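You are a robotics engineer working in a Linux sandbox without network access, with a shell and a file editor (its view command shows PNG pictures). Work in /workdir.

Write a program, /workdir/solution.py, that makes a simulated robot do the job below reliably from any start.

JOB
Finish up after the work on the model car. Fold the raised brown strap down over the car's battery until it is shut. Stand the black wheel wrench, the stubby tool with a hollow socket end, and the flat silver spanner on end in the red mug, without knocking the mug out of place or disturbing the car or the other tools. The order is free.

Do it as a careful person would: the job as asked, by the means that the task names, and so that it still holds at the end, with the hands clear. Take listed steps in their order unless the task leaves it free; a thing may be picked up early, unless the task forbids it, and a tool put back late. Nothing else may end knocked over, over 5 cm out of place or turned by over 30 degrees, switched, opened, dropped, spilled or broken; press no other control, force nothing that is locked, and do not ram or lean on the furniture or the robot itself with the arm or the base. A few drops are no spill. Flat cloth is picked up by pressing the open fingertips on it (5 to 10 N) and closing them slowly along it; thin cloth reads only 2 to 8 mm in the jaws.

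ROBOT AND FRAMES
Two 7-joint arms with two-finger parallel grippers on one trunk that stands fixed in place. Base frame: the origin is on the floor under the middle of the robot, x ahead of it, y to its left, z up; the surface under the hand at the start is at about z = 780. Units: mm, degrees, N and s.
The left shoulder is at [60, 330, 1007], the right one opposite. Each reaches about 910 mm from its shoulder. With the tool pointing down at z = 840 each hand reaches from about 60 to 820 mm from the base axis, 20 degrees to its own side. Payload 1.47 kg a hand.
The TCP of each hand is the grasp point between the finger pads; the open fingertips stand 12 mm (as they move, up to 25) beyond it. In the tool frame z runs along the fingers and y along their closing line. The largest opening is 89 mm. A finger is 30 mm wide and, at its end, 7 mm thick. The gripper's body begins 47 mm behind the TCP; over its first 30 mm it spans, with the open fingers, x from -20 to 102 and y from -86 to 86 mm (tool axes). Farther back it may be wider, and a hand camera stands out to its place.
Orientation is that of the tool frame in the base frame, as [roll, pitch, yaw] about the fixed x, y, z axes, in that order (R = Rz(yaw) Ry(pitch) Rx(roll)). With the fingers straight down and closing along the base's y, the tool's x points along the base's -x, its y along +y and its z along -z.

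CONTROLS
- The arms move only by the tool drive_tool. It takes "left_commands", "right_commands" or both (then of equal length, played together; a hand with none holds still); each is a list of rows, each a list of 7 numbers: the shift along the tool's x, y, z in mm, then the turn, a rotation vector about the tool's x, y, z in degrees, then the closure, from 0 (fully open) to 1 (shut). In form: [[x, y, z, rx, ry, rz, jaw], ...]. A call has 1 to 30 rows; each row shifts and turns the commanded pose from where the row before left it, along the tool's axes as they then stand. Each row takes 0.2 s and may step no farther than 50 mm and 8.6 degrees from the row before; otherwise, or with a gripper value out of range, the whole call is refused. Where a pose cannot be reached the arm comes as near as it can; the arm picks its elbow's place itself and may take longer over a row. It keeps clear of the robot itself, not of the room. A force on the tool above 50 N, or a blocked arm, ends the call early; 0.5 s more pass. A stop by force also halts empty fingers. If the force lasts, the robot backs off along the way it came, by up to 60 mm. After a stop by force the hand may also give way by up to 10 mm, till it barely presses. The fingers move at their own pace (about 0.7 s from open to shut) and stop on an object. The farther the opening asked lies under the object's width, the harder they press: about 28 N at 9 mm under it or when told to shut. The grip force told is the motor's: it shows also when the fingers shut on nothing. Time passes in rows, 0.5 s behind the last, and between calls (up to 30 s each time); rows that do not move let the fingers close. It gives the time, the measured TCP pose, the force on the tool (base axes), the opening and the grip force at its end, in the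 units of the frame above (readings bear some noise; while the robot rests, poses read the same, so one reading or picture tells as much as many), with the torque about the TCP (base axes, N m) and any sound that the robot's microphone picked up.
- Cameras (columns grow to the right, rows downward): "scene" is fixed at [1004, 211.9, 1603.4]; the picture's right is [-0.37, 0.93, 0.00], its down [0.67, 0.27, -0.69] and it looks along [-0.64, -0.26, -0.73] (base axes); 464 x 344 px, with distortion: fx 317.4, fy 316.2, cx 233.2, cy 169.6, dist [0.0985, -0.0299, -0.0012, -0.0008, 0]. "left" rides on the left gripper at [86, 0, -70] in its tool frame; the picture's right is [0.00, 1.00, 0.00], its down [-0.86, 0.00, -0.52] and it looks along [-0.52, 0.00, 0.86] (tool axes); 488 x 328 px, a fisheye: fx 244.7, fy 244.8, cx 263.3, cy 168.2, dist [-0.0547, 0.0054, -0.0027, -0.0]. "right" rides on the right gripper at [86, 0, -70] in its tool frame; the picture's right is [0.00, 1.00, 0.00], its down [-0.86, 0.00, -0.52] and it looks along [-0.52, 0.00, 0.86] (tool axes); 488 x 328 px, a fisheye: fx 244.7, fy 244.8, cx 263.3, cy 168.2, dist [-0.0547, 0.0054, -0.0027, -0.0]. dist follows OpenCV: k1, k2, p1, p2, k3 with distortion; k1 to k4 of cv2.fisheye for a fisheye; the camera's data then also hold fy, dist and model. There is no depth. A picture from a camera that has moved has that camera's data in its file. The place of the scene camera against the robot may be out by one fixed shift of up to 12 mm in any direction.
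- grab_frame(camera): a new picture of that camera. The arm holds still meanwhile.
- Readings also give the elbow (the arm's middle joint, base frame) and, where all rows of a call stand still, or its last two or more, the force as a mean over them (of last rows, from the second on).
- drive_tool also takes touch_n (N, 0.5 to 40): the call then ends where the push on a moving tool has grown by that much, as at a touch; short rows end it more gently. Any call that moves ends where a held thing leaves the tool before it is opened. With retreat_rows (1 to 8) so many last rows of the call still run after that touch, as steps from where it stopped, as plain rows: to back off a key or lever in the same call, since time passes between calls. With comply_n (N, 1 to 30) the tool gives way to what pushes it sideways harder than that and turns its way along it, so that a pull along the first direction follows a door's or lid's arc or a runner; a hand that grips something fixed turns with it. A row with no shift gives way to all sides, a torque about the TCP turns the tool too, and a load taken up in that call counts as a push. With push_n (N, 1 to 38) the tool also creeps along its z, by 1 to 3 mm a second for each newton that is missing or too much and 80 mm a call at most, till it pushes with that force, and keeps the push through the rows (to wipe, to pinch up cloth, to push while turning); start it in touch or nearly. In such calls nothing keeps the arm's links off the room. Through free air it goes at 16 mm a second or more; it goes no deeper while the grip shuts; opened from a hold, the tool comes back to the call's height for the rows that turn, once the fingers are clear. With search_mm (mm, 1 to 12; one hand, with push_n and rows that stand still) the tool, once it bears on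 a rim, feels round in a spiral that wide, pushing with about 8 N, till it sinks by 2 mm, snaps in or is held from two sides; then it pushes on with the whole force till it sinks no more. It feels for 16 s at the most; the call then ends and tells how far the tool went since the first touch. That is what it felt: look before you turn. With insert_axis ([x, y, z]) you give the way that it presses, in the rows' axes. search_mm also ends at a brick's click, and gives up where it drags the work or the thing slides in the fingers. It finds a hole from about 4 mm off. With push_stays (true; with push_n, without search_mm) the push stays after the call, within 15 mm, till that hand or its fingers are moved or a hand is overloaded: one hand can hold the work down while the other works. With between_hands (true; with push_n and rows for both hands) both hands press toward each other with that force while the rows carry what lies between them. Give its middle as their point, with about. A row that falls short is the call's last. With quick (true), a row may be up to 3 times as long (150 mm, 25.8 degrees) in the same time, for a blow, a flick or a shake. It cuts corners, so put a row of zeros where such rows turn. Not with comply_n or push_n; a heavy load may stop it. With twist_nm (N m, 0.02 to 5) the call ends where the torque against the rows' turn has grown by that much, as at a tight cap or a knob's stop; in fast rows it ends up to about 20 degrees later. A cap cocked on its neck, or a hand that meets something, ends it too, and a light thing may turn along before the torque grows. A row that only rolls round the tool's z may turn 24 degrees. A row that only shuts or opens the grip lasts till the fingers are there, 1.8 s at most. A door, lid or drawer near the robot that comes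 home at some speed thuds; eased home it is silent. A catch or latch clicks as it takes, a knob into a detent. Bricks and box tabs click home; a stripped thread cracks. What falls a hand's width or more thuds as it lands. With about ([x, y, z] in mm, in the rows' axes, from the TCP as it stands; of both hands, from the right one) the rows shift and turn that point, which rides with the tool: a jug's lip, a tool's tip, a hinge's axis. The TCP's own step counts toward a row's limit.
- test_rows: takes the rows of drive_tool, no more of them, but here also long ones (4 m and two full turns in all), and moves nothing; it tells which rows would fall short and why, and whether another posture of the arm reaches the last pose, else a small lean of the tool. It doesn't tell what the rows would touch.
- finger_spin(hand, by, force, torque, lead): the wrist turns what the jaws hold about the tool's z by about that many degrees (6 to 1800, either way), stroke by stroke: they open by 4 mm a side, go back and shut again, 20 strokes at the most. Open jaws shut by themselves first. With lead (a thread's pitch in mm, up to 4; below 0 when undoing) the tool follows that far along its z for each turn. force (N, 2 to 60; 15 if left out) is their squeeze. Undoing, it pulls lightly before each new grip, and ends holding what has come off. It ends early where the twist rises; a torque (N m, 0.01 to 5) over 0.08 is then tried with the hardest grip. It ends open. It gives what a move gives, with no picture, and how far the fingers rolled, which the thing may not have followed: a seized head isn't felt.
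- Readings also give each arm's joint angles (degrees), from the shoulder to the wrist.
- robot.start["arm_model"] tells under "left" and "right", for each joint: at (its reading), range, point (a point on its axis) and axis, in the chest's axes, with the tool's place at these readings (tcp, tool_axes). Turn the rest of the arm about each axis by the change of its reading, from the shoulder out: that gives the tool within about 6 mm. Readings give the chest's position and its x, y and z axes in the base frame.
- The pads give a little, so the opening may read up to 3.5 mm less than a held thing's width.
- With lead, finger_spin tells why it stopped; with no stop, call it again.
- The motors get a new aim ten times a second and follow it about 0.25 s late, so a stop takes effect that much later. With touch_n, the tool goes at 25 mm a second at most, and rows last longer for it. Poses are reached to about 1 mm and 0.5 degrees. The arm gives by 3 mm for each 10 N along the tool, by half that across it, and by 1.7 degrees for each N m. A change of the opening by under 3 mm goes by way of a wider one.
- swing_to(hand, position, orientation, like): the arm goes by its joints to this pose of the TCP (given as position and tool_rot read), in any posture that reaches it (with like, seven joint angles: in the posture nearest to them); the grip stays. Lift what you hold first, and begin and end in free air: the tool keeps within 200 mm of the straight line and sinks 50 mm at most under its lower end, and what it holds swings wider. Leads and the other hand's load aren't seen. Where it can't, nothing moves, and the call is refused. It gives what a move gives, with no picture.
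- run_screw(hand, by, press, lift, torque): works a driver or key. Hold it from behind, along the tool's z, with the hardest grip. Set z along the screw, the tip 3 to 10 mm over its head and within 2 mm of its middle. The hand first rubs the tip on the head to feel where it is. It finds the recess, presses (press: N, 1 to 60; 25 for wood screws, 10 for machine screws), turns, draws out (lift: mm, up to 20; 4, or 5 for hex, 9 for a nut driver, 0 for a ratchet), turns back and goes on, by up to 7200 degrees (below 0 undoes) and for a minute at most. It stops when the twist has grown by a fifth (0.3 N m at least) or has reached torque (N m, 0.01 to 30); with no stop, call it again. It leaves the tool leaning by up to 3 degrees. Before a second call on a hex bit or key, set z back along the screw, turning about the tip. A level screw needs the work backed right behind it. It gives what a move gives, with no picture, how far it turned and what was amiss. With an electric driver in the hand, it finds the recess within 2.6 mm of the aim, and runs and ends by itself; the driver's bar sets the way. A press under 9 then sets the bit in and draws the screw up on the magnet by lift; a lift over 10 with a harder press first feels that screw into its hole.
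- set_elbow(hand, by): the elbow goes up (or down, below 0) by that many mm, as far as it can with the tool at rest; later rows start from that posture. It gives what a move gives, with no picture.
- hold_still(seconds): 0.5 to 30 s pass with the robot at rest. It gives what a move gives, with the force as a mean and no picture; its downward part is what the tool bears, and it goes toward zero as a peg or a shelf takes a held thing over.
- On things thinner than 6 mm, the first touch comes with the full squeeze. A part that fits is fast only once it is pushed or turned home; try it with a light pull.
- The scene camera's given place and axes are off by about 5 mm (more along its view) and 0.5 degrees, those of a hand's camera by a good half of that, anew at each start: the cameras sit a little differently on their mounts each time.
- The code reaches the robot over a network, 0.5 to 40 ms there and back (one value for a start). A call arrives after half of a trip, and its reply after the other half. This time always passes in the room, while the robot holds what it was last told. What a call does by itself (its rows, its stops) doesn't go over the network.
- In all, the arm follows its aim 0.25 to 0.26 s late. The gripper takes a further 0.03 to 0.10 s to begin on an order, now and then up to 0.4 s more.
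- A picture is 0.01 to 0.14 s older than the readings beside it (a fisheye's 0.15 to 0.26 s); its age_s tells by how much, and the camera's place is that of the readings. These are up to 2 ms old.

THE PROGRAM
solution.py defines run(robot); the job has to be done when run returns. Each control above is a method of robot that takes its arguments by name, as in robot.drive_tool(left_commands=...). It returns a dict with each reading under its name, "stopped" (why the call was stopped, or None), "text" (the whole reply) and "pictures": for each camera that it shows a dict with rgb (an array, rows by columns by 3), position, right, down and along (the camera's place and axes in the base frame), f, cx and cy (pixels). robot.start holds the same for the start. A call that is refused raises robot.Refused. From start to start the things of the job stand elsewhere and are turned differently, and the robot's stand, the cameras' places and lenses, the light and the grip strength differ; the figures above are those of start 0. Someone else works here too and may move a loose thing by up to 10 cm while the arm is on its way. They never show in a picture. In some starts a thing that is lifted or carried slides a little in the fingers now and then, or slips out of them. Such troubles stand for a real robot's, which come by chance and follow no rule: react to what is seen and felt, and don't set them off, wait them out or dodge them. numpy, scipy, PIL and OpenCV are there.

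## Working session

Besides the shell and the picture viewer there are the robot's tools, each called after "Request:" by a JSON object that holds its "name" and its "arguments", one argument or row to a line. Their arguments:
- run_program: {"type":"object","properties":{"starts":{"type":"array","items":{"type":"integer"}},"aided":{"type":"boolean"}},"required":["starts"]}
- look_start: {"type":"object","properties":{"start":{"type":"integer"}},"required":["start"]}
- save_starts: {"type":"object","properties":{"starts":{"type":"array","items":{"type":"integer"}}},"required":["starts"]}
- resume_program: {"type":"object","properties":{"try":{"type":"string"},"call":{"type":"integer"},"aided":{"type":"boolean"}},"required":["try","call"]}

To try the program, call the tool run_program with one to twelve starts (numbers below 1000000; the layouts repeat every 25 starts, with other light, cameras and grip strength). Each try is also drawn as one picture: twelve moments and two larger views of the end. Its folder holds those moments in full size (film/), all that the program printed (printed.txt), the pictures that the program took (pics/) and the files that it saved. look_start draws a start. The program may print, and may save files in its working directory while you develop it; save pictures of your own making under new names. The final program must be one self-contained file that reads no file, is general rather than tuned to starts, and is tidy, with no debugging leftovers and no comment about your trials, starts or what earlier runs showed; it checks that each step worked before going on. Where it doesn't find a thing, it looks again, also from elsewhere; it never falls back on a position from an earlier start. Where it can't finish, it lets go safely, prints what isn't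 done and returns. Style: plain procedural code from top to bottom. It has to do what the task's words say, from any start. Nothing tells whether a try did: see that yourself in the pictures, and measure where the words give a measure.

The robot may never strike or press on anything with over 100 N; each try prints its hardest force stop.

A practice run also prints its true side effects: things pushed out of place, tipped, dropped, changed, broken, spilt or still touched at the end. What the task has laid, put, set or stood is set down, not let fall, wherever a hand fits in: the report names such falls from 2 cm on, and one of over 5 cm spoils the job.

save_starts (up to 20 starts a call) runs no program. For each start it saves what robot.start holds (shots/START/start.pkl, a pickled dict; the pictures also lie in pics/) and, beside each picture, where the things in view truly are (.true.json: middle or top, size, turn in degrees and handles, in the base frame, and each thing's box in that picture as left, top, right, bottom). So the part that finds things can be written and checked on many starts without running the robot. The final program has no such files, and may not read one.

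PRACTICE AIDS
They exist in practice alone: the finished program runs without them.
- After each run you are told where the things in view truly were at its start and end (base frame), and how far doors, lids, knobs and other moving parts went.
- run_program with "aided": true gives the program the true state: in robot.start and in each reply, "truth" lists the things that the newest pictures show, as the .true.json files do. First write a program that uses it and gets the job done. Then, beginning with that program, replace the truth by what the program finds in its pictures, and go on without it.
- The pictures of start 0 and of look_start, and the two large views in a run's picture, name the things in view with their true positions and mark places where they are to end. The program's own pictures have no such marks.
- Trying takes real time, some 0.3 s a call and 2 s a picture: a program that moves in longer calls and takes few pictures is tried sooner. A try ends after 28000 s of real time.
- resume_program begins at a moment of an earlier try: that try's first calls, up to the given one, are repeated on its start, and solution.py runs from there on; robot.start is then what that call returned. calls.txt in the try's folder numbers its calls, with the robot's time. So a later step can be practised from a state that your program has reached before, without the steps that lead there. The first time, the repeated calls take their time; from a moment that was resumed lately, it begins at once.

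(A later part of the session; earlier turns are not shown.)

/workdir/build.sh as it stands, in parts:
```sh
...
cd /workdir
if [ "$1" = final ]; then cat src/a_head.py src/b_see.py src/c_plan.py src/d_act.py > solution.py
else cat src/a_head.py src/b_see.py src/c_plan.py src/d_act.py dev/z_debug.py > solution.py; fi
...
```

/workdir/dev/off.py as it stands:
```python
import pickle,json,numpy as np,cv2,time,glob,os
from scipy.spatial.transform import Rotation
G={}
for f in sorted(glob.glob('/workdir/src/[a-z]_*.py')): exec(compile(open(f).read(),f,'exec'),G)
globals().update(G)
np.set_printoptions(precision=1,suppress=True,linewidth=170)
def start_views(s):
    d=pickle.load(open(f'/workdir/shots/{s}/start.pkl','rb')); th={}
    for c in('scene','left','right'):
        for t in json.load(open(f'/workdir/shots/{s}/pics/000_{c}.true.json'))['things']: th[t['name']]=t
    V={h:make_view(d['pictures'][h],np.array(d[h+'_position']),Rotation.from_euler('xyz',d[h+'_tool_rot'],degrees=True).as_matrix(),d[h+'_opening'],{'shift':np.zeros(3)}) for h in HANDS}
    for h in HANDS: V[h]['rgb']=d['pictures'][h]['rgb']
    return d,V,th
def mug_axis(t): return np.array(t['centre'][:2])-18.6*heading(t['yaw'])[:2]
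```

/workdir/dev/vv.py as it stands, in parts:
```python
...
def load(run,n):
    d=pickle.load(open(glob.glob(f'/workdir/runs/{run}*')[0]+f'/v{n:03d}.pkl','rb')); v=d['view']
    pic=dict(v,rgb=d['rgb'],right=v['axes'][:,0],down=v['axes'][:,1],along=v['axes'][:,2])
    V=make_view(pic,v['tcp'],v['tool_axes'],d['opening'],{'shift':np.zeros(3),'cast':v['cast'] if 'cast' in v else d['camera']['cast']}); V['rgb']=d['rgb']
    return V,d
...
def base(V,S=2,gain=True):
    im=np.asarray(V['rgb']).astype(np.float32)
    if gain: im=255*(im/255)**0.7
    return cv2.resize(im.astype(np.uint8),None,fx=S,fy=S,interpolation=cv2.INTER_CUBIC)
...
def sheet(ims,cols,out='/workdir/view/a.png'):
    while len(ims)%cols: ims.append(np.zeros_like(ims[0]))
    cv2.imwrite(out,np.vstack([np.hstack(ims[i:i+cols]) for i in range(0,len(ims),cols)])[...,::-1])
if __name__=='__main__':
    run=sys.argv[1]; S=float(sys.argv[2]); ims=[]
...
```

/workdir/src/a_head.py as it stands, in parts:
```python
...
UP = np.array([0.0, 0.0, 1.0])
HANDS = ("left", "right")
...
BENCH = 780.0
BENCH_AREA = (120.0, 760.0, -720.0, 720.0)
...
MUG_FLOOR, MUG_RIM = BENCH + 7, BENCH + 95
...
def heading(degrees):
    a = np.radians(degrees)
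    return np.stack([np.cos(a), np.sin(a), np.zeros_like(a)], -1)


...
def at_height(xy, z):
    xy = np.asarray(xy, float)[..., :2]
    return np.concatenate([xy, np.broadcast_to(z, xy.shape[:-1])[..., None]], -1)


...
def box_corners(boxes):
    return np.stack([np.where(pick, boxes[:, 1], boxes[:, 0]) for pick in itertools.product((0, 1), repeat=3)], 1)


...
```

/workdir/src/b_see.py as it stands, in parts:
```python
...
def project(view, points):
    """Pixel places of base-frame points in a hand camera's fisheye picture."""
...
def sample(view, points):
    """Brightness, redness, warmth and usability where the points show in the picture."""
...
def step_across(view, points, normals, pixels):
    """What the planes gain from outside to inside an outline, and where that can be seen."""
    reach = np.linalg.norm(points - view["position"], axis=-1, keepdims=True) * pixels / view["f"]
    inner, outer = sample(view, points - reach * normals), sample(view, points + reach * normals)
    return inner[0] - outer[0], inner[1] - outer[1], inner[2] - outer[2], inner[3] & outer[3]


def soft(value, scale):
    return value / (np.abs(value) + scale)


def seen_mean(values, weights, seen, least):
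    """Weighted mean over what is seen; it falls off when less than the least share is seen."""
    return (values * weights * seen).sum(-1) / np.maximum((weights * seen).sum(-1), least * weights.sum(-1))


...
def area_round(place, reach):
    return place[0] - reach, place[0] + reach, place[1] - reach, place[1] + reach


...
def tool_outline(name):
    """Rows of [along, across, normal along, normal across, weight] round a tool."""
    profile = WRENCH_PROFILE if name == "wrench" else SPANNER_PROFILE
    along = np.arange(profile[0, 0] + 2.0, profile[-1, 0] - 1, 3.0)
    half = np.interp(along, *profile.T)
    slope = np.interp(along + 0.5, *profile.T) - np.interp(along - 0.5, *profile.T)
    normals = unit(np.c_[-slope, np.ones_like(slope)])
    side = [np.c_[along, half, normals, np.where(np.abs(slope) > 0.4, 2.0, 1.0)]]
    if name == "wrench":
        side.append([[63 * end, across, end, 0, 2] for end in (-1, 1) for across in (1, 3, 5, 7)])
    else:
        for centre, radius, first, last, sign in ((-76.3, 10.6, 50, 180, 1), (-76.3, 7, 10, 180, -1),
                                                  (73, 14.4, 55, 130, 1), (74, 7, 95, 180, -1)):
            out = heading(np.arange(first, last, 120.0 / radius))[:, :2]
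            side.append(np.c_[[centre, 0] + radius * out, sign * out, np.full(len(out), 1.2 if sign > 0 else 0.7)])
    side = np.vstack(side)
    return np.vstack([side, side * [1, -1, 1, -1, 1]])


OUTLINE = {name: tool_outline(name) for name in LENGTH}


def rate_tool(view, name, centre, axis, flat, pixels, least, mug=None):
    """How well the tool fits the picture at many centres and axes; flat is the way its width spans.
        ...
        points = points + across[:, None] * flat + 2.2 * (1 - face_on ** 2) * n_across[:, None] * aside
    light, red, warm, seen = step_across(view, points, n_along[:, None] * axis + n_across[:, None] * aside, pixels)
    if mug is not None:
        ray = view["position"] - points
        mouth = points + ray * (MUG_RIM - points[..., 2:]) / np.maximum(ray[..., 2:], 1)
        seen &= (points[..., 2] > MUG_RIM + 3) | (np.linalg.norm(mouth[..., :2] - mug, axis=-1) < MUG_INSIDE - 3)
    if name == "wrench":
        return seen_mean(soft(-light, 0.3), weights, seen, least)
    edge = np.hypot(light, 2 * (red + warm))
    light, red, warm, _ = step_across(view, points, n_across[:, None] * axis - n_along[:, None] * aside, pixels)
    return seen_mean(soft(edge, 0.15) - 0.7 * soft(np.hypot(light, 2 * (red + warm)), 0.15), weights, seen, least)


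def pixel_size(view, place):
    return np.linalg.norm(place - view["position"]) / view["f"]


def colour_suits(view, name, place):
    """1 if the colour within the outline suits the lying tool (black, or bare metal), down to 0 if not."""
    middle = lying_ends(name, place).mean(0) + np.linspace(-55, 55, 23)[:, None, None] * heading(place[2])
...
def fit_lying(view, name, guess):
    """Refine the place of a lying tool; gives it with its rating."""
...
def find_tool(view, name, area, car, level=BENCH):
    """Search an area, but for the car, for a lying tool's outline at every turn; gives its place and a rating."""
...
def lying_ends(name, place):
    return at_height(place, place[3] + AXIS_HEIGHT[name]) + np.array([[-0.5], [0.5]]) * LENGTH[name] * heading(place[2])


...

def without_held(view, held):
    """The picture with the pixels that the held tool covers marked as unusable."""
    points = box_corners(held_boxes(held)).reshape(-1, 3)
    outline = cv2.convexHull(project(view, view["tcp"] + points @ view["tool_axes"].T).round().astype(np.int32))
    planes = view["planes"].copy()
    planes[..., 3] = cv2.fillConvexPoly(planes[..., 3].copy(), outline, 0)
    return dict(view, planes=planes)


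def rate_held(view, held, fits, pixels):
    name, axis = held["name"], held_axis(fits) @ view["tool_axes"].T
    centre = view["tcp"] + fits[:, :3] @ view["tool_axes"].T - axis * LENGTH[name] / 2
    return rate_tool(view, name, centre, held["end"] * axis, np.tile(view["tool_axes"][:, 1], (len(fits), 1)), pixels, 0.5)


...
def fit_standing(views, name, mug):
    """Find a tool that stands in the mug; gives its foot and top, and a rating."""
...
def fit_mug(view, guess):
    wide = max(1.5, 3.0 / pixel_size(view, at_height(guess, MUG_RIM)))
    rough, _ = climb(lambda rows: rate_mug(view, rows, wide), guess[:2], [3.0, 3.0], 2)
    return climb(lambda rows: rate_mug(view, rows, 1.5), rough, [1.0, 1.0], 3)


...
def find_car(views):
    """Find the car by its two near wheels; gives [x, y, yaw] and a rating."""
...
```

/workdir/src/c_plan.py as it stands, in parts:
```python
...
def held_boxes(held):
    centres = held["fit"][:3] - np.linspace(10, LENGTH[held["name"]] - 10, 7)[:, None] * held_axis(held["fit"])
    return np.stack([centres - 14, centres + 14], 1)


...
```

View /workdir/runs/008_start1/film.png

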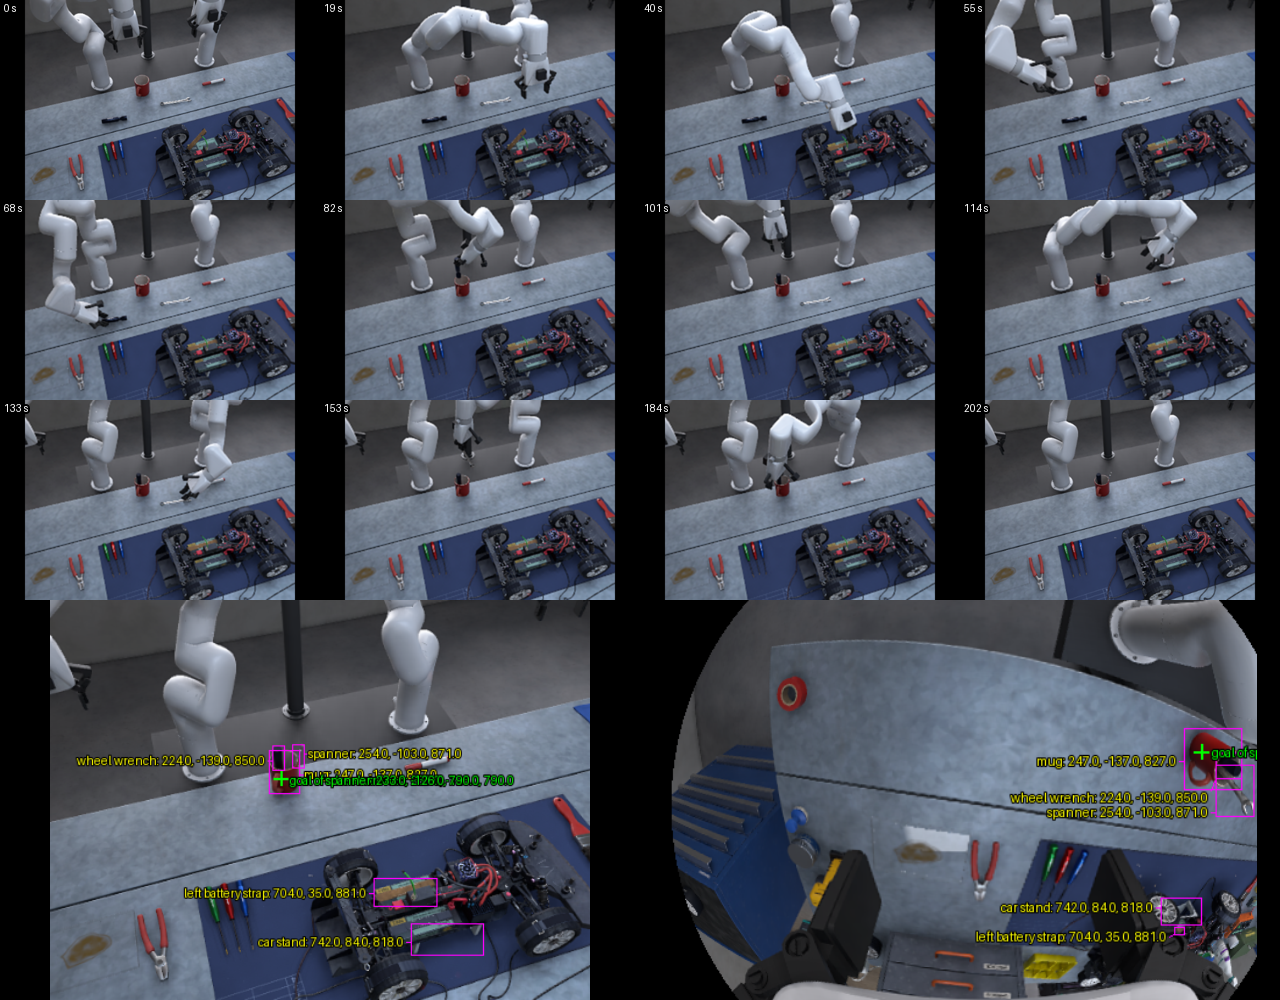

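```bash
cd /workdir && cut -c1-170 runs/008_start0/printed.txt | sed -n '160,262p' | grep -v "fingers\| find wrench\|swing"; echo ======; cut -c1-170 runs/008_start2/printed.txt | sed -n '24,140p' | grep -v "fingers"
```

```text
Wrench: the left arm fell short of its way
[110   203s] drive left -> [ 166.3 -132.8 1075.   -45.    -6.9]  F [0.5, -0.1, 0.5] op 89.0
[111   204s] drive left -> [ 166.3 -132.8 1075.   -45.    -6.9]  F [-0.2, 0.6, 0.6] op 89.0
[113   205s]   v36 mug [230.2  -2.8] r=0.57 err [1.8 0.7] 0.2s
[115   208s]   v37 mug [226.  -7.] r=0.24 err [-2.4 -3.6] 0.3s
[117   212s]   v38 mug [228.2  -1.5] r=0.54 err [-0.2  1.9] 0.2s
[119   214s]   v39 mug [794.5  95.8] r=0.14 err [566.1  99.2] 0.5s
[122   222s]   v40 mug [ 554.5 -397.8] r=0.15 err [ 326.1 -394.3] 0.4s
[124   227s]   v41 mug [226.2  -3. ] r=0.25 err [-2.2  0.4] 0.3s
[126   231s]   camera right [-1.5  2.5 -1.4] r=0.64
[126   231s]   v42 mug [ 494.5 -401. ] r=0.14 err [ 266.1 -397.6] 0.2s
[129   235s]   v43 mug [645.2 501.2] r=0.13 err [416.8 504.7] 0.4s
[131   239s]   v44 mug [513.  472.5] r=0.17 err [284.6 475.9] 0.2s
Wrench: the wrench was not found
Wrench: the left arm fell short of its way
[135   247s] drive left -> [ 166.6 -132.  1075.   -44.8   -6.8]  F [-0.4, 0.4, 0.0] op 89.1
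[136   248s] drive left -> [ 166.6 -132.  1075.   -44.8   -6.8]  F [0.4, -0.3, 0.2] op 89.1
[136   248s]   stand [(15, 10.1), (0, 10.1), (30, 10.0), (345, 9.9), (45, 9.8)] 1.3s
[136   248s]   grip left end -1 fit [ 79.    0.  113.3  45. ] open 33.0 merit 5.6 1.6s
[138   252s]   v46 find spanner [425.5  20.  252.7 780. ] r=0.54 err [-2.5  1. ] -0.3 0.9s
[138   252s]   v46 mug [227.8  -0.2] r=0.21 err [-0.7  3.2] 0.1s
[138   252s]   stand [(15, 10.1), (0, 10.1), (30, 10.0), (345, 9.9), (45, 9.8)] 1.7s
[138   252s]   grip left end -1 fit [ 79.    0.  113.3  45. ] open 33.0 merit 5.6 2.2s
[141   258s] drive left -> [410.9 -26.8 878.2  72.7  45. ]  F [0.5, 0.1, 0.1] op 33.5
[142   258s]   v47 find spanner [428.   21.  252.7 780. ] r=0.58 err [0. 2.] -0.3 1.1s
[143   262s] drive left -> [413.4 -25.8 840.2  72.7  45. ]  F [-0.9, -0.7, 0.1] op 33.5
[144   262s]   v48 find spanner [427.5  21.5 252.3 780. ] r=0.60 err [-0.5  2.5] -0.6 1.1s
[145   265s] drive left -> [412.6 -25.2 814.2  72.4  45. ]  F [-0.2, 0.8, 0.3] op 33.5
[146   268s] drive left -> [412.6 -25.2 808.1  72.4  45. ] told [412.6 -25.2 798.2 432.4  45. ] TOUCH F [0.1, 0.0, 0.9] op 33.5
[147   269s] drive left -> [412.6 -25.2 808.7  72.4  45. ]  F [0.2, 0.0, 0.3] op 33.5
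[149   270s]   v49 held spanner d=[ 0.3 -0.6 -0.7  0. ] reach 129 r=0.62 err(tool) [ 2.3 -1.5  0.9] tilt 1 true(tool) [15.5  0.9 50.3] 1.4s
[150   272s] drive left -> [412.6 -25.2 828.7  72.4  45. ]  F [0.6, 0.4, -0.3] op 14.9
[151   274s] drive left -> [412.6 -25.2 928.7  72.4  45. ]  F [-0.1, -0.2, -0.5] op 14.9
[151   274s]   stand [(15, 10.1), (0, 10.1), (30, 10.0), (345, 9.9), (45, 9.8)] 1.4s
[153   279s] drive left -> [ 222.2 -106.6 1020.1   15.   -10. ]  F [-0.6, -0.4, -0.5] op 15.3
[154   279s]   v50 held spanner d=[-0.4  0.3 -2.6 -0.8] reach 127 r=0.50 err(tool) [ 1.6 -0.8 -0.6] tilt 55 true(tool) [14.5  1.1 50.4] 0.9s
[154   279s]   v50 mug [227.2  -3. ] r=0.52 err [-1.2  0.4] 0.2s
[154   279s]   spot [-22.  -8.] lean 12 worth 5.2
[156   283s] drive left -> [ 228.7   -4.7 1030.8   15.   -45. ]  F [-0.1, 0.0, -0.9] op 15.0
[157   283s]   v51 held spanner d=[ 0.4  0.3 -1.6 -0.2] reach 128 r=0.50 err(tool) [ 2.7 -0.9  0.5] tilt 89 true(tool) [14.8  1.2 49.7] 1.1s
[158   286s] drive left -> [ 228.7   -4.7 1018.8   15.   -45. ]  F [-0.3, -0.7, -1.1] op 15.0
[159   286s]   v52 mug [226.2  -4.2] r=0.41 err [-2.2 -0.8] 0.0s
[159   286s]   v52 held spanner d=[ 0.3  0.3 -0.2 -0.1] reach 129 r=0.43 err(tool) [ 1.9 -0.4  1.2] tilt 89 true(tool) [15.6  0.7 50.3] 1.2s
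[159   286s]   spot [-22.  -8.] lean 12 worth 5.2
[160   291s] drive left -> [228.7  -4.7 967.8  15.  -45. ]  F [-0.1, -0.3, -0.2] op 15.0
[161   291s]   v53 mug [228.5  -3.8] r=0.48 err [-0.9 -0.3] 0.0s
[162   295s] drive left -> [251.3   1.3 930.1  15.  -55.1] told [255.4   2.4 922.8  15.  -57. ] TOUCH F [-0.5, -0.3, 1.5] op 15.0
The spanner did not go into the mug as planned; looking again.
[163   297s] drive left -> [ 251.3    1.3 1034.4   15.   -55.1]  F [-0.6, -0.1, -2.0] op 15.0
[163   297s]   stand [(15, 10.1), (0, 10.1), (30, 9.9), (345, 9.9), (45, 9.8)] 1.5s
[165   303s] drive left -> [ 221.2 -108.1 1020.1   15.   -10. ]  F [-0.4, -0.2, 0.0] op 15.0
[166   303s]   v54 held spanner d=[-2.6  0.3 -4.  -0.7] reach 124 r=0.51 err(tool) [ 0.3 -0.7 -3.2] tilt 57 true(tool) [13.7  1.  51.6] 1.0s
[166   303s]   v54 mug [228.8  -3. ] r=0.54 err [-0.7  0.4] 0.2s
[166   303s]   spot [-22.  -8.] lean 12 worth 5.2
[168   307s] drive left -> [ 230.7   -4.3 1025.8   15.   -45.7]  F [0.1, -0.5, -0.1] op 15.0
[169   307s]   v55 held spanner d=[ 1.4  0.6 -0.4 -0.1] reach 125 r=0.54 err(tool) [ 0.4  0.1 -3.1] tilt 92 true(tool) [14.8  0.8 51.2] 1.8s
[170   311s] drive left -> [ 230.7   -4.3 1013.8   15.   -45.7]  F [0.4, -0.4, -0.3] op 15.0
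[171   311s]   v56 mug [228.2  -3.8] r=0.50 err [-1.2 -0.3] 0.0s
[171   311s]   v56 held spanner d=[0.8 0.3 0.8 0.7] reach 125 r=0.52 err(tool) [ 1.6 -0.6 -3. ] tilt 92 true(tool) [13.9  1.2 51.5] 0.8s
[171   311s]   spot [-22.  -8.] lean 12 worth 5.2
[172   315s] drive left -> [230.7  -4.3 962.8  15.  -45.7]  F [0.1, 0.3, -0.6] op 15.0
[173   315s]   v57 mug [228.2  -3.5] r=0.50 err [-1.2 -0.1] 0.0s
[174   319s] drive left -> [250.3   1.  929.2  15.  -54.8] told [256.5   2.6 917.8  15.  -57.7] TOUCH F [0.6, -0.3, 1.4] op 15.4
The spanner did not go into the mug as planned; looking again.
[175   321s] drive left -> [ 253.4    1.9 1030.4   14.8  -56.1]  F [-0.1, -0.4, -0.4] op 15.4
[175   321s]   stand [(15, 10.1), (0, 10.0), (30, 9.9), (345, 9.9), (45, 9.8)] 1.0s
[177   327s] drive left -> [ 224.5 -107.4 1015.8   15.   -10. ]  F [-0.5, 0.4, -0.2] op 15.4
======
[ 20    47s] drive right -> [ 605.3 -118.  1100.   180.2  -18. ]  F [0.4, -0.2, 0.8] op 88.9
[ 21    47s]   camera right [-0.8  0.3 -0.1] r=0.50
[ 22    49s] drive right -> [ 604.7   42.  1100.   180.2  -18. ]  F [0.1, -1.7, -0.2] op 88.9
[ 24    50s] drive right -> [ 514.7   41.7 1100.   180.2  -18. ]  F [-0.5, -0.4, 1.1] op 88.9
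[ 24    50s]   strap car [ 599.6 -126.9    0.5] angle 0.5 r=0.74 err [-1.6  0.   0. ] now -0.0 0.2s
[ 24    50s]   stand [(60, 9.7), (30, 9.6), (45, 9.5), (15, 9.2), (75, 9.0)] 1.0s
[ 24    50s]   grip left end 1 fit [73.4  0.  94.9 45. ] open 46.0 merit 5.3 1.5s
[ 25    58s] swing right -> [ 250. -580. 1180.  190.    0.] q [-51.5 -27.   -0.9 107.2  -0.4  99.8 117.9]
Wrench: the left arm cannot swing there: it found no way there; nothing moved
[ 25    58s]   stand [(60, 9.7), (30, 9.6), (45, 9.5), (15, 9.2), (75, 9.0)] 0.9s
[ 25    58s]   grip left end 1 fit [73.4  0.  94.9 45. ] open 46.0 merit 5.3 1.3s
Wrench: the left arm cannot swing there: it found no way there; nothing moved
[ 25    58s]   stand [(60, 9.7), (30, 9.6), (45, 9.5), (15, 9.2), (75, 9.0)] 0.8s
[ 25    58s]   grip left end 1 fit [73.4  0.  94.9 45. ] open 46.0 merit 5.3 1.2s
Wrench: the left arm cannot swing there: it found no way there; nothing moved
[ 25    58s]   stand [(60, 9.7), (30, 9.6), (45, 9.5), (15, 9.2), (75, 9.0)] 0.9s
[ 25    58s]   grip left end 1 fit [73.4  0.  94.9 45. ] open 46.0 merit 5.3 1.4s
Wrench: the left arm cannot swing there: it found no way there; nothing moved
[ 25    58s]   stand [(345, 9.8), (330, 9.8), (105, 9.8), (315, 9.7), (120, 9.7)] 1.9s
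[ 25    58s]   grip right end -1 fit [ 79.    0.  113.3  45. ] open 33.0 merit 5.4 2.5s
[ 26    69s] swing right -> [ 374.2  192.5 1068.2   47.2   45. ] q [ 82.6  -0.3 -23.3 119.7 -27.9  18.4  35.4]
[ 27    69s]   camera right [-0.8  1.8 -0.1] r=0.63
[ 27    69s]   v7 find spanner [408.5 225.  227.6 780. ] r=0.49 err [1.5 1. ] 0.5 0.7s
[ 27    69s]   v7 mug [ 219.  -163.5] r=0.00 err [-120.8 -119.4] 0.0s
[ 27    69s]   stand [(345, 9.8), (330, 9.8), (105, 9.8), (315, 9.7), (120, 9.7)] 1.4s
[ 27    69s]   grip right end -1 fit [ 79.    0.  113.3  45. ] open 33.0 merit 5.4 1.8s
[ 30    74s] drive right -> [375.4 188.8 878.2  47.6  45. ]  F [0.3, -0.2, 0.2] op 32.6
[ 31    74s]   camera right [-0.4  3.1  0.2] r=0.70
[ 31    74s]   v8 find spanner [409.5 226.5 225.7 780. ] r=0.54 err [2.5 2.5] -1.3 1.3s
[ 32    78s] drive right -> [375.3 191.4 840.2  45.7  45. ]  F [-0.6, -0.2, -0.5] op 32.6
[ 33    78s]   camera right [-1.2  1.6  0.1] r=0.70
[ 33    78s]   v9 find spanner [386.  305.  231.3 780. ] r=0.53 err [1. 4.] 0.4 1.0s
Spanner: the spanner has moved
[ 34    80s] drive right -> [375.3 191.4 880.2  45.7  45. ]  F [-0.2, -0.2, 0.6] op 32.6
[ 35    82s] drive right -> [ 375.3  191.4 1075.    45.7   45. ]  F [0.4, -0.7, -0.9] op 32.6
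[ 35    82s]   stand [(45, 10.0), (30, 9.9), (60, 9.7), (75, 9.1), (180, 9.0)] 1.0s
[ 35    82s]   grip left end 1 fit [ 84.    0.  118.3  45. ] open 33.0 merit 5.2 1.6s
[ 36    88s] swing right -> [ 250. -580. 1180.  190.    0.] q [-52.2 -27.   -0.5 107.2   0.   99.9 117.2]
[ 37    94s] swing left -> [ 421.   348.8 1068.2  231.4   45. ] q [ -25.6    6.3    6.3   97.3   23.7  114.7 -145.3]
[ 38    94s]   camera left [-0.4 -1.9 -0.5] r=0.51
[ 38    94s]   v10 find spanner [385.  301.5 229.8 780. ] r=0.48 err [0.  0.5] -1.1 0.8s
[ 38    94s]   v10 mug [340.5 -46.8] r=0.64 err [ 0.7 -2.6] 0.2s
[ 38    94s]   stand [(45, 10.0), (30, 9.9), (60, 9.7), (75, 9.2), (180, 9.1)] 1.1s
[ 38    94s]   grip left end 1 fit [ 84.    0.  118.3  45. ] open 33.0 merit 5.2 1.5s
[ 41    99s] drive left -> [421.1 344.3 878.2 229.8  45. ]  F [-0.1, -0.7, -0.7] op 32.7
[ 42    99s]   camera left [-0.2 -1.9 -0.3] r=0.66
[ 42    99s]   v11 find spanner [386.  302.5 231.  780. ] r=0.52 err [1.  1.5] 0.0 1.0s
[ 43   102s] drive left -> [421.3 346.  840.2 231.   45. ]  F [0.6, -0.3, -0.1] op 32.7
[ 44   102s]   v12 find spanner [385.5 303.  231.  780. ] r=0.53 err [0.5 2. ] 0.0 0.9s
[ 45   105s] drive left -> [420.8 346.5 814.2 231.   45. ]  F [0.1, -0.3, 0.1] op 32.7
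[ 46   108s] drive left -> [420.8 346.5 808.3 231.   45. ] told [420.8 346.5 798.2 231.   45. ] TOUCH F [0.6, 0.1, -0.2] op 32.7
[ 47   109s] drive left -> [420.8 346.5 808.9 231.   45. ]  F [0.1, 1.2, -0.5] op 32.7
[ 49   110s]   v13 held spanner d=[ 2.2  0.6 -1.7 -0.8] reach 136 r=0.55 err(tool) [ 1.2  1.5 -2.2] tilt 1 true(tool) [22.6 -0.9 58.1] 1.2s
[ 50   112s] drive left -> [420.8 346.5 828.9 231.   45. ]  F [-0.1, -0.2, -1.4] op 12.6
[ 51   114s]    STOP drive_tool stopped in row 5 (left hand): the held thing left the tool; the commanded pose is now the measured one
[ 52   115s] drive left -> [420.8 346.5 968.9 231.   45. ]  F [0.3, -0.7, -0.5] op 0.3
[ 53   117s] drive left -> [ 420.8  346.5 1075.   231.    45. ]  F [0.1, 0.0, -0.1] op 0.3
[ 54   120s] swing left -> [ 370.1  -46.8 1083.6  180.    12. ] q [  44.7    9.1    1.6   85.8    8.3   93.3 -133.7]
[ 57   124s] drive left -> [ 278.2  112.3 1051.   180.   -10. ]  F [-0.3, 0.5, -0.3] op 88.8
[ 59   127s] drive left -> [ 278.2 -205.8 1051.   180.   -10. ]  F [0.2, -0.4, 0.4] op 88.8
[ 60   127s]   v14 mug [339.8 -43.5] r=0.60 err [-0.1  0.6] 0.1s
[ 60   127s]   v15 mug [340.5 -45. ] r=0.62 err [ 0.7 -0.9] 0.0s
[ 60   127s]   v16 mug [340.8 -42. ] r=0.61 err [0.9 2.1] 0.0s
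[ 60   127s]   v14 standing spanner foot [29. 10.] lean 15 to 171 r=0.22 err [ -38.2 -332.1   88.1] tilt 1 7.9s
[ 60   127s]   v14 find spanner [384.2 -55.  298.1 875. ] r=0.26 err [  -0.8 -357. ] 66.1 0.6s
[ 61   138s] drive left -> [ 278.2 -205.8 1075.   180.   -10. ]  F [0.2, -0.2, 0.2] op 88.8
[ 62   140s] swing left -> [ 399.9  367.5 1083.6  -45.    12. ] q [ -4.9 -32.6  -6.  129.6   6.9  76.2 -56.2]
[ 63   140s]   v17 mug [561.  497.5] r=0.13 err [221.2 541.7] 0.2s
[ 63   140s]   v17 find spanner [384.3 302.  231.  780. ] r=0.46 err [-0.7  0. ] -1.0 0.8s
[ 63   140s]   stand [(45, 10.0), (30, 9.9), (60, 9.7), (75, 9.2), (180, 9.0)] 1.3s
[ 63   140s]   grip left end 1 fit [ 84.    0.  118.3  45. ] open 33.0 merit 5.2 1.8s
[ 64   145s] swing left -> [ 419.5  345.6 1068.2  231.    45. ] q [ -47.9    6.6   30.4   98.3   22.4  113.5 -143.6]
[ 65   145s]   v18 find spanner [383.8 302.  230.7 780. ] r=0.47 err [-1.2  0. ] -1.4 0.9s
[ 65   145s]   v18 mug [340.  -47.8] r=0.65 err [ 0.2 -3.6] 0.2s
[ 65   145s]   stand [(45, 10.0), (30, 9.9), (60, 9.7), (75, 9.2), (180, 9.1)] 1.3s
[ 65   145s]   grip left end 1 fit [ 84.    0.  118.3  45. ] open 33.0 merit 5.2 1.7s
[ 68   151s] drive left -> [419.3 345.4 878.2 230.7  45. ]  F [-0.5, 0.0, 0.2] op 33.4
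[ 69   151s]   camera left [ 0.2 -1.7 -1.3] r=0.66
[ 69   151s]   v19 find spanner [386.8 302.5 231.8 780. ] r=0.52 err [1.8 0.5] -0.2 0.8s
[ 70   154s] drive left -> [421.4 346.6 840.2 231.8  45. ]  F [0.1, 0.5, -0.8] op 32.7
[ 71   154s]   v20 find spanner [385.8 303.5 231.4 780. ] r=0.53 err [0.8 1.5] -0.5 1.3s
[ 72   157s] drive left -> [420.7 347.4 814.2 231.5  45. ]  F [0.0, -0.3, 0.4] op 32.7
[ 73   160s] drive left -> [420.7 347.4 808.1 231.5  45. ] told [420.7 347.4 798.2 231.4  45. ] TOUCH F [1.5, 0.1, 0.7] op 32.7
[ 74   161s] drive left -> [420.7 347.4 808.7 231.5  45. ]  F [0.0, -0.3, 0.6] op 33.3
[ 76   162s]   v21 held spanner d=[ 4.3  0.  -5.8 -2.3] reach 135 r=0.54 err(tool) [ 0.7  0.4 -4.8] tilt 1 true(tool) [23.7 -0.4 58.3] 1.8s
[ 77   165s] drive left -> [420.7 347.4 828.7 231.5  45. ]  F [1.0, 0.3, -1.1] op 12.7
[ 78   166s] drive left -> [420.7 347.4 928.7 231.5  45. ]  F [0.1, 0.1, -1.5] op 12.7
[ 78   166s]   stand [(45, 10.0), (30, 9.9), (60, 9.7), (75, 9.2), (180, 9.1)] 1.3s
[ 81   177s] drive left -> [ 243.4   -2.9 1025.3   45.   -10. ]  F [-0.2, -0.2, -0.7] op 12.7
[ 82   177s]   v22 held spanner d=[-2.   1.8 -0.   0.8] reach 134 r=0.50 err(tool) [-0.6  2.2 -5.4] tilt 59 true(tool) [21.3 -0.4 60.5] 1.5s
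[ 82   177s]   v22 mug [342.8 -46. ] r=0.58 err [ 2.9 -1.9] 0.2s
[ 82   177s]   spot [-16. -16.] lean 12 worth 5.1
[ 84   181s] drive left -> [ 343.9  -44.9 1037.    45.   -45. ]  F [0.2, 0.5, -0.5] op 12.5
[ 85   181s]   v23 held spanner d=[ 0.5  0.9 -0.2  0. ] reach 135 r=0.47 err(tool) [ 0.1  1.8 -8.4] tilt 93 true(tool) [22.2 -0.9 64.3] 0.7s
[ 86   184s] drive left -> [ 343.9  -44.9 1025.    45.   -45. ]  F [-0.5, 0.8, -0.6] op 12.5
[ 87   184s]   v24 mug [340.  -44.8] r=0.31 err [ 0.2 -0.6] 0.0s
[ 87   184s]   v24 held spanner d=[ 0.   0.9 -0.   0. ] reach 135 r=0.46 err(tool) [-0.5  2.2 -8.4] tilt 93 true(tool) [22.3 -1.3 64.5] 0.7s
[ 87   184s]   spot [-16. -16.] lean 12 worth 5.1
[ 88   186s] drive left -> [ 343.9  -44.9 1022.4   45.   -45. ] told [343.9 -44.9 974.   45.  -45. ] TOUCH F [0.8, 0.3, 0.9] op 12.5
The spanner did not go into the mug as planned; looking again.
[ 89   187s] drive left -> [ 343.9  -44.9 1047.    45.   -45. ]  F [0.2, 0.8, -1.3] op 12.5
[ 89   187s]   stand [(45, 10.1), (30, 9.9), (60, 9.7), (75, 9.2), (180, 9.0)] 1.6s
[ 91   194s] drive left -> [ 246.2   -1.2 1025.3   45.   -10. ]  F [-0.3, 0.0, -0.1] op 12.5
[ 92   194s]   v25 held spanner d=[-0.   0.6  1.3  0.8] reach 136 r=0.46 err(tool) [ 0.2  1.7 -7.8] tilt 58 true(tool) [22.5 -1.1 64.3] 1.1s
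[ 92   194s]   v25 mug [343.5 -45.8] r=0.59 err [ 3.7 -1.6] 0.2s
```

```bash
cd /workdir/dev && cat > crop.py <<'E'
from vv import *
def crop(run,n,S=4,W=100):
    V,d=load(run,n); m=mug_axis(d['truth']['mug']); uv=project(V,at_height(m,MUG_RIM+10)); im=base(V,S)
    im=cv2.copyMakeBorder(im,W*S,W*S,W*S,W*S,0); u,v=(uv*S).astype(int)+W*S
    im=im[v-W*S//2-30:v+W*S//2+30,u-W*S//2-10:u+W*S//2+10].copy(); cv2.putText(im,f'{run[-9:]} {n}',(5,20),0,.6,(255,255,0),2); return im
if __name__=='__main__':
    ims=[]
    for a in sys.argv[1:]:
        run,ns=a.split(':'); ims+=[crop(run,int(n),3,130) for n in ns.split(',')]
    sheet(ims,3)
E
python3 crop.py 008_start1:27,28,29 008_start2:38,39,40 008_start0:66,67,68
```

```text
(no output)
```

View /workdir/view/a.png

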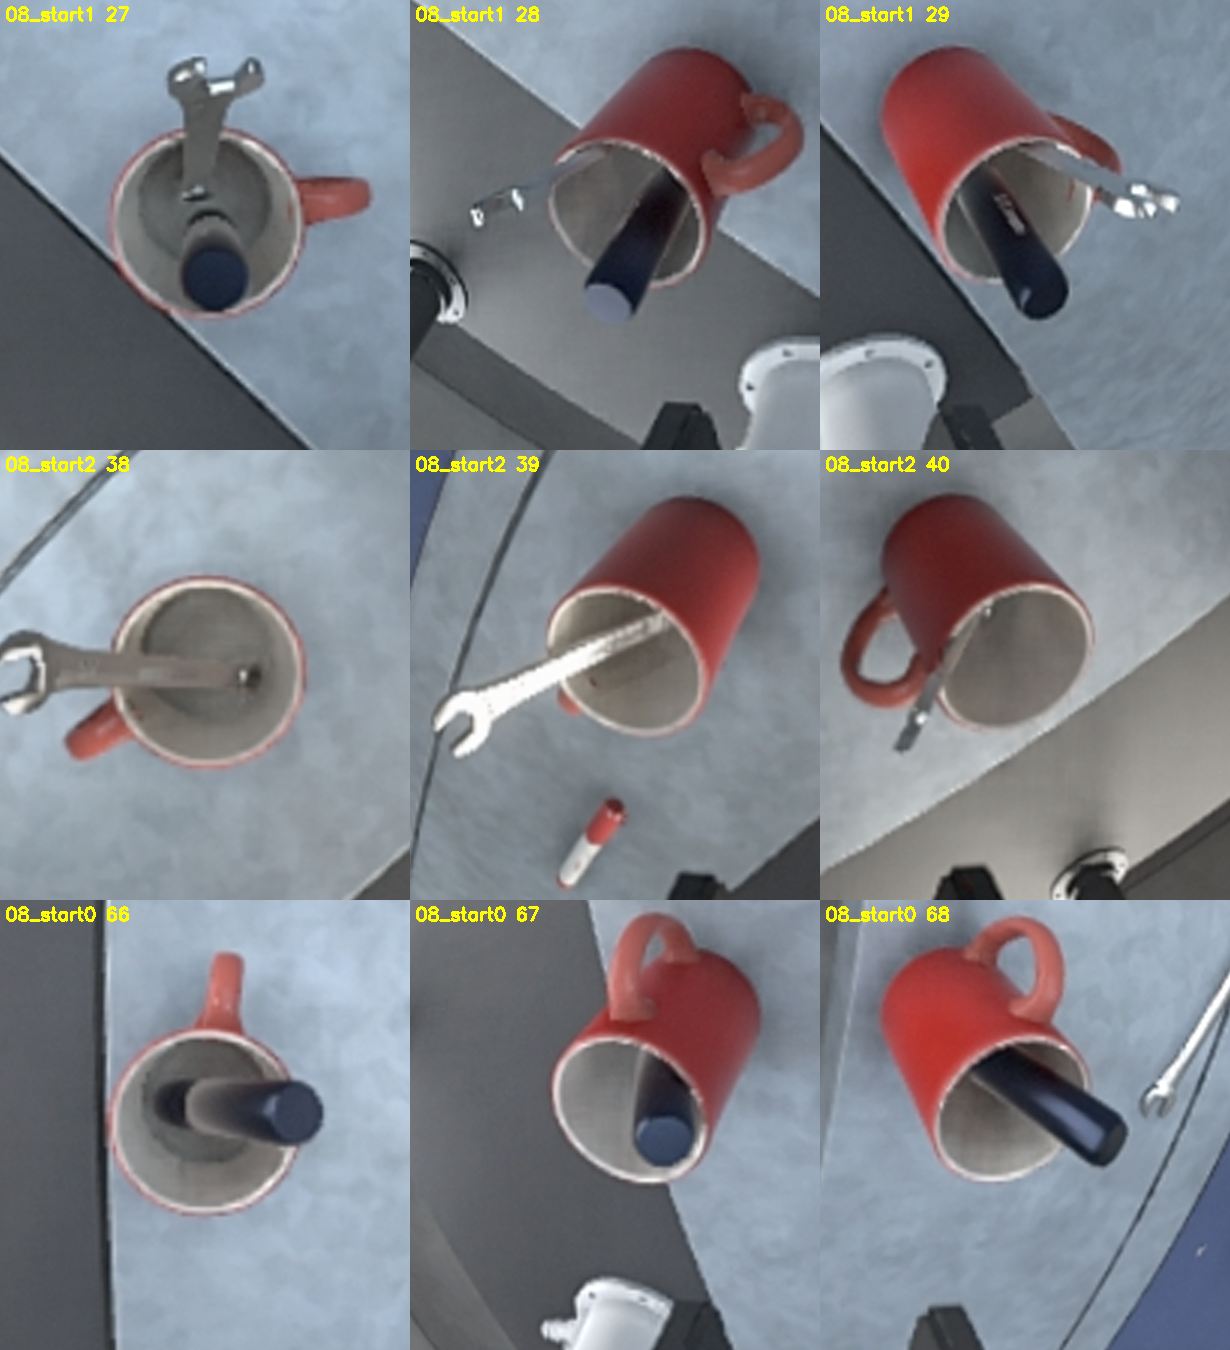

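```bash
cd /workdir/dev && cat off.py; python3 - <<'E'
from vv import *
for run,ns in (('008_start1',(27,28,29)),('008_start2',(38,39,40))):
    Vs=[load(run,n)[0] for n in ns]; d=load(run,ns[0])[1]; print(d['truth']['spanner']); print(d['truth']['wheel wrench']); print(mug_axis(d['truth']['mug']))
E
```

```text
import pickle,json,numpy as np,cv2,time,glob,os
from scipy.spatial.transform import Rotation
G={}
for f in sorted(glob.glob('/workdir/src/[a-z]_*.py')): exec(compile(open(f).read(),f,'exec'),G)
globals().update(G)
np.set_printoptions(precision=1,suppress=True,linewidth=170)
def start_views(s):
    d=pickle.load(open(f'/workdir/shots/{s}/start.pkl','rb')); th={}
    for c in('scene','left','right'):
        for t in json.load(open(f'/workdir/shots/{s}/pics/000_{c}.true.json'))['things']: th[t['name']]=t
    V={h:make_view(d['pictures'][h],np.array(d[h+'_position']),Rotation.from_euler('xyz',d[h+'_tool_rot'],degrees=True).as_matrix(),d[h+'_opening'],{'shift':np.zeros(3)}) for h in HANDS}
    for h in HANDS: V[h]['rgb']=d['pictures'][h]['rgb']
    return d,V,th
def mug_axis(t): return np.array(t['centre'][:2])-18.6*heading(t['yaw'])[:2]
{'name': 'spanner', 'centre': [254.0, -103.0, 871.0], 'size': [174.0, 30.0, 9.0], 'yaw': 37.0, 'tilt': 108, 'foot_top_z': [786.0, 956.0], 'handles': [[254.0, -102.0, 871.0]], 'seen_at': 99}
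{'name': 'wheel wrench', 'centre': [224.0, -139.0, 850.0], 'size': [126.0, 26.0, 26.0], 'yaw': -11.0, 'tilt': 90, 'foot_top_z': [787.0, 913.0], 'seen_at': 99}
[ 232.  -126.1]
{'name': 'spanner', 'centre': [355.0, -26.0, 860.0], 'size': [174.0, 30.0, 9.0], 'yaw': 32.0, 'tilt': 55, 'foot_top_z': [787.0, 934.0], 'handles': [[355.0, -27.0, 861.0]], 'seen_at': 140}
{'name': 'wheel wrench', 'centre': [250.0, -278.0, 793.0], 'size': [126.0, 26.0, 26.0], 'yaw': -40.0, 'tilt': 0, 'foot_top_z': [780.0, 806.0], 'seen_at': 140}
[339.8 -44.1]
```

```bash
cd /workdir && python3 - <<'E'
import re
p='src/b_see.py'; s=open(p).read()
old=s[s.index("    edge = np.hypot(light, 2 * (red + warm))\n    light, red, warm, _ = step_across(view, points, n_across"):s.index("def pixel_size")]
new='''    edge = np.hypot(light, 2 * (red + warm))
    light, red, warm, _ = step_across(view, points, n_across[:, None] * axis - n_along[:, None] * aside, pixels)
    gains = soft(edge, 0.15) - 0.7 * soft(np.hypot(light, 2 * (red + warm)), 0.15)
    if mug is not None:
        opposite = len(weights) // 2
        gains = np.minimum(gains, np.roll(gains, opposite, 1)) * 0.8 + 0.2 * gains
        seen &= np.roll(seen, opposite, 1)
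    return seen_mean(gains, weights, seen, least)


'''
s=s.replace(old,new)
old=s[s.index("def without_held"):s.index("def rate_held")]
new='''def without(view, points):
    """The picture with the pixels that a convex body covers marked as unusable."""
    planes = view["planes"].copy()
    outline = cv2.convexHull(project(view, points.reshape(-1, 3)).round().astype(np.int32))
    planes[..., 3] = cv2.fillConvexPoly(planes[..., 3].copy(), outline, 0)
    return dict(view, planes=planes)


def without_held(view, held):
    return without(view, view["tcp"] + box_corners(held_boxes(held)) @ view["tool_axes"].T)


def without_wrench(view, ends):
    return without(view, ends[:, None] + 15 * heading(np.arange(0, 360, 30.0)) + [[[0, 0, 0]], [[0, 0, 4]]])


'''
s=s.replace(old,new)
open(p,'w').write(s)
E
cd dev && cat > t12.py <<'E'
from vv import *
for run,ns in (('008_start1',(27,28,29)),('008_start2',(38,39,40)),('008_start0',(66,67,68))):
    Vs=[load(run,n)[0] for n in ns]; d=load(run,ns[0])[1]; mug=fit_mug(Vs[0],mug_axis(d['truth']['mug']))[0]
    e,r=fit_standing(Vs,'wrench',mug); print(run,'wrench',e.mean(0)-d['truth']['wheel wrench']['centre'],round(r,2))
    if r>.38: Vs=[without_wrench(v,e) for v in Vs]
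    e,r=fit_standing(Vs,'spanner',mug); print(run,'spanner',e.mean(0)-d['truth']['spanner']['centre'],round(r,2))
E
python3 t12.py
```

```text
008_start1 wrench [-0.3 -4.4  0.8] 0.49
008_start1 spanner [-2.4 -1.  -0.7] 0.25
008_start2 wrench [ 78.9 222.3  57.1] 0.17
008_start2 spanner [-1.8 -2.6 -1.7] 0.3
008_start0 wrench [ 4.4 -4.4 -2.8] 0.47
008_start0 spanner [-219.1    3.5   89.8] 0.14
```

```bash
cd /workdir && python3 - <<'E'
p='src/b_see.py'; s=open(p).read()
old=s[s.index('    if name == "wrench":\n        return seen_mean(soft(-light'):s.index("def pixel_size")]
new='''    if name == "wrench":
        gains = soft(-light, 0.3)
    else:
        edge = np.hypot(light, 2 * (red + warm))
        light, red, warm, _ = step_across(view, points, n_across[:, None] * axis - n_along[:, None] * aside, pixels)
        gains = soft(edge, 0.15) - 0.7 * soft(np.hypot(light, 2 * (red + warm)), 0.15)
    opposite = len(weights) // 2
    gains = (1 - PAIR[0]) * gains + PAIR[0] * np.minimum(gains, np.roll(gains, opposite, 1))
    return seen_mean(gains, weights, seen & np.roll(seen, opposite, 1), least)


PAIR = [0.8]


'''
s=s.replace(old,new); open(p,'w').write(s)
E
cd dev && cat > t13.py <<'E'
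from vv import *
PAIR[0]=float(sys.argv[1])
TN={'wrench':'wheel wrench','spanner':'spanner'}
res={n:{'T':[],'F':[]} for n in TN}
def ev(V,th,car,area,tag):
    for n,tn in TN.items():
        t=th.get(tn); lying=t is not None and t['centre'][2]<800
        W=V
        if lying:
            g=np.array([*t['centre'][:2],t['yaw'],BENCH]); e=lying_ends(n,g)
            if sample(V,np.linspace(*e,9))[3].mean()>.85:
                p,r=fit_lying(V,n,g); res[n]['T'].append((round(r,2),tag))
        if t is not None: W=without(V,np.array(t['centre'])+np.array([[a*heading(t['yaw'])*(95 if lying else 40)+b*heading(t['yaw']+90)*(22 if lying else 40)+c*UP*(10 if lying else 70)] for a in(-1,1) for b in(-1,1) for c in (-1,1)]))
        p,r=find_tool(W,n,area,car); res[n]['F'].append((round(r,2),tag,p[:3].round().tolist()))
for s in range(0,25):
    d,V,th=start_views(s); car=find_car(list(V.values()))[0]
    for h in HANDS: ev(V[h],th,car,BENCH_AREA,f's{s}{h[0]}')
for n in list(range(16,25))+[7,46]:
    V,d=load('008_start0',n); ev(V,d['truth'],d['scene']['car'],area_round(V['position'],300),f'v{n}')
for n in TN:
    print(n,'T',sorted(res[n]['T'])[:8],np.median([r[0] for r in res[n]['T']])); print(n,'F',sorted(res[n]['F'])[::-1][:7])
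E
(python3 t13.py 0 > /tmp/a.txt &  python3 t13.py 0.8 > /tmp/b.txt; wait); cat /tmp/a.txt /tmp/b.txt
```

```text
wrench T [(0.51, 's23l'), (0.61, 's17l'), (0.62, 's10l'), (0.63, 's21l'), (0.66, 's12l'), (0.66, 's14r'), (0.66, 's19l'), (0.66, 's24l')] 0.71
wrench F [(0.47, 's3r', [614.0, -472.0, -0.0]), (0.47, 's10r', [634.0, 660.0, 245.0]), (0.46, 'v20', [567.0, -385.0, -1.0]), (0.46, 's18r', [607.0, -476.0, 180.0]), (0.45, 'v23', [632.0, 518.0, 182.0]), (0.43, 's6r', [616.0, -422.0, 2.0]), (0.41, 'v17', [168.0, -376.0, 91.0])]
spanner T [(0.38, 's10r'), (0.38, 's22r'), (0.4, 'v21'), (0.41, 's11r'), (0.41, 'v24'), (0.42, 's14r'), (0.42, 's5r'), (0.43, 's18r')] 0.49
spanner F [(0.56, 's10r', [656.0, 692.0, 245.0]), (0.53, 's9l', [676.0, 573.0, 183.0]), (0.53, 's3l', [334.0, 714.0, 358.0]), (0.51, 's22l', [613.0, 514.0, 182.0]), (0.5, 's12l', [339.0, 718.0, 360.0]), (0.49, 's15l', [706.0, 521.0, 184.0]), (0.48, 's18l', [638.0, 474.0, 181.0])]
wrench T [(0.46, 's23l'), (0.54, 's17l'), (0.58, 's10l'), (0.61, 's21l'), (0.62, 's4r'), (0.63, 's12l'), (0.63, 's24l'), (0.64, 's14r')] 0.68
wrench F [(0.4, 's9r', [570.0, -376.0, 183.0]), (0.39, 'v20', [566.0, -386.0, 179.0]), (0.39, 's20r', [562.0, -423.0, 183.0]), (0.38, 'v23', [568.0, 517.0, 358.0]), (0.38, 's3r', [611.0, -473.0, 181.0]), (0.37, 's18r', [608.0, -476.0, 181.0]), (0.36, 's10r', [638.0, 662.0, 64.0])]
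spanner T [(0.32, 's10r'), (0.33, 's22r'), (0.34, 'v21'), (0.35, 's11r'), (0.35, 'v24'), (0.37, 's14r'), (0.37, 's18r'), (0.37, 's3r')] 0.435
spanner F [(0.5, 's3l', [334.0, 714.0, 356.0]), (0.49, 's9l', [678.0, 574.0, 183.0]), (0.46, 's12l', [362.0, 718.0, 178.0]), (0.46, 's10r', [654.0, 684.0, 248.0]), (0.45, 's14l', [356.0, 706.0, 179.0]), (0.44, 's22l', [614.0, 512.0, 183.0]), (0.44, 's10l', [478.0, 720.0, 185.0])]
```

```bash
cd /workdir/dev && python3 - <<'E'
from vv import *
P={'wheel wrench':[],'spanner':[],'mug':[],'marker pen':[]}
for s in range(25):
    d,V,th=start_views(s)
    for n in P:
        if n in th: P[n].append(th[n]['centre'][:2])
for n in P: print(n,np.min(P[n],0),np.max(P[n],0))
ims=[]
for n in (20,23,24,19):
    V,d=load('008_start0',n); ims.append(base(V,1.3))
sheet(ims,2)
E
```

```text
wheel wrench [ 209. -409.] [521. -11.]
spanner [323.  19.] [520. 438.]
mug [ 231. -205.] [493.  86.]
marker pen [290. 180.] [390. 280.]
```

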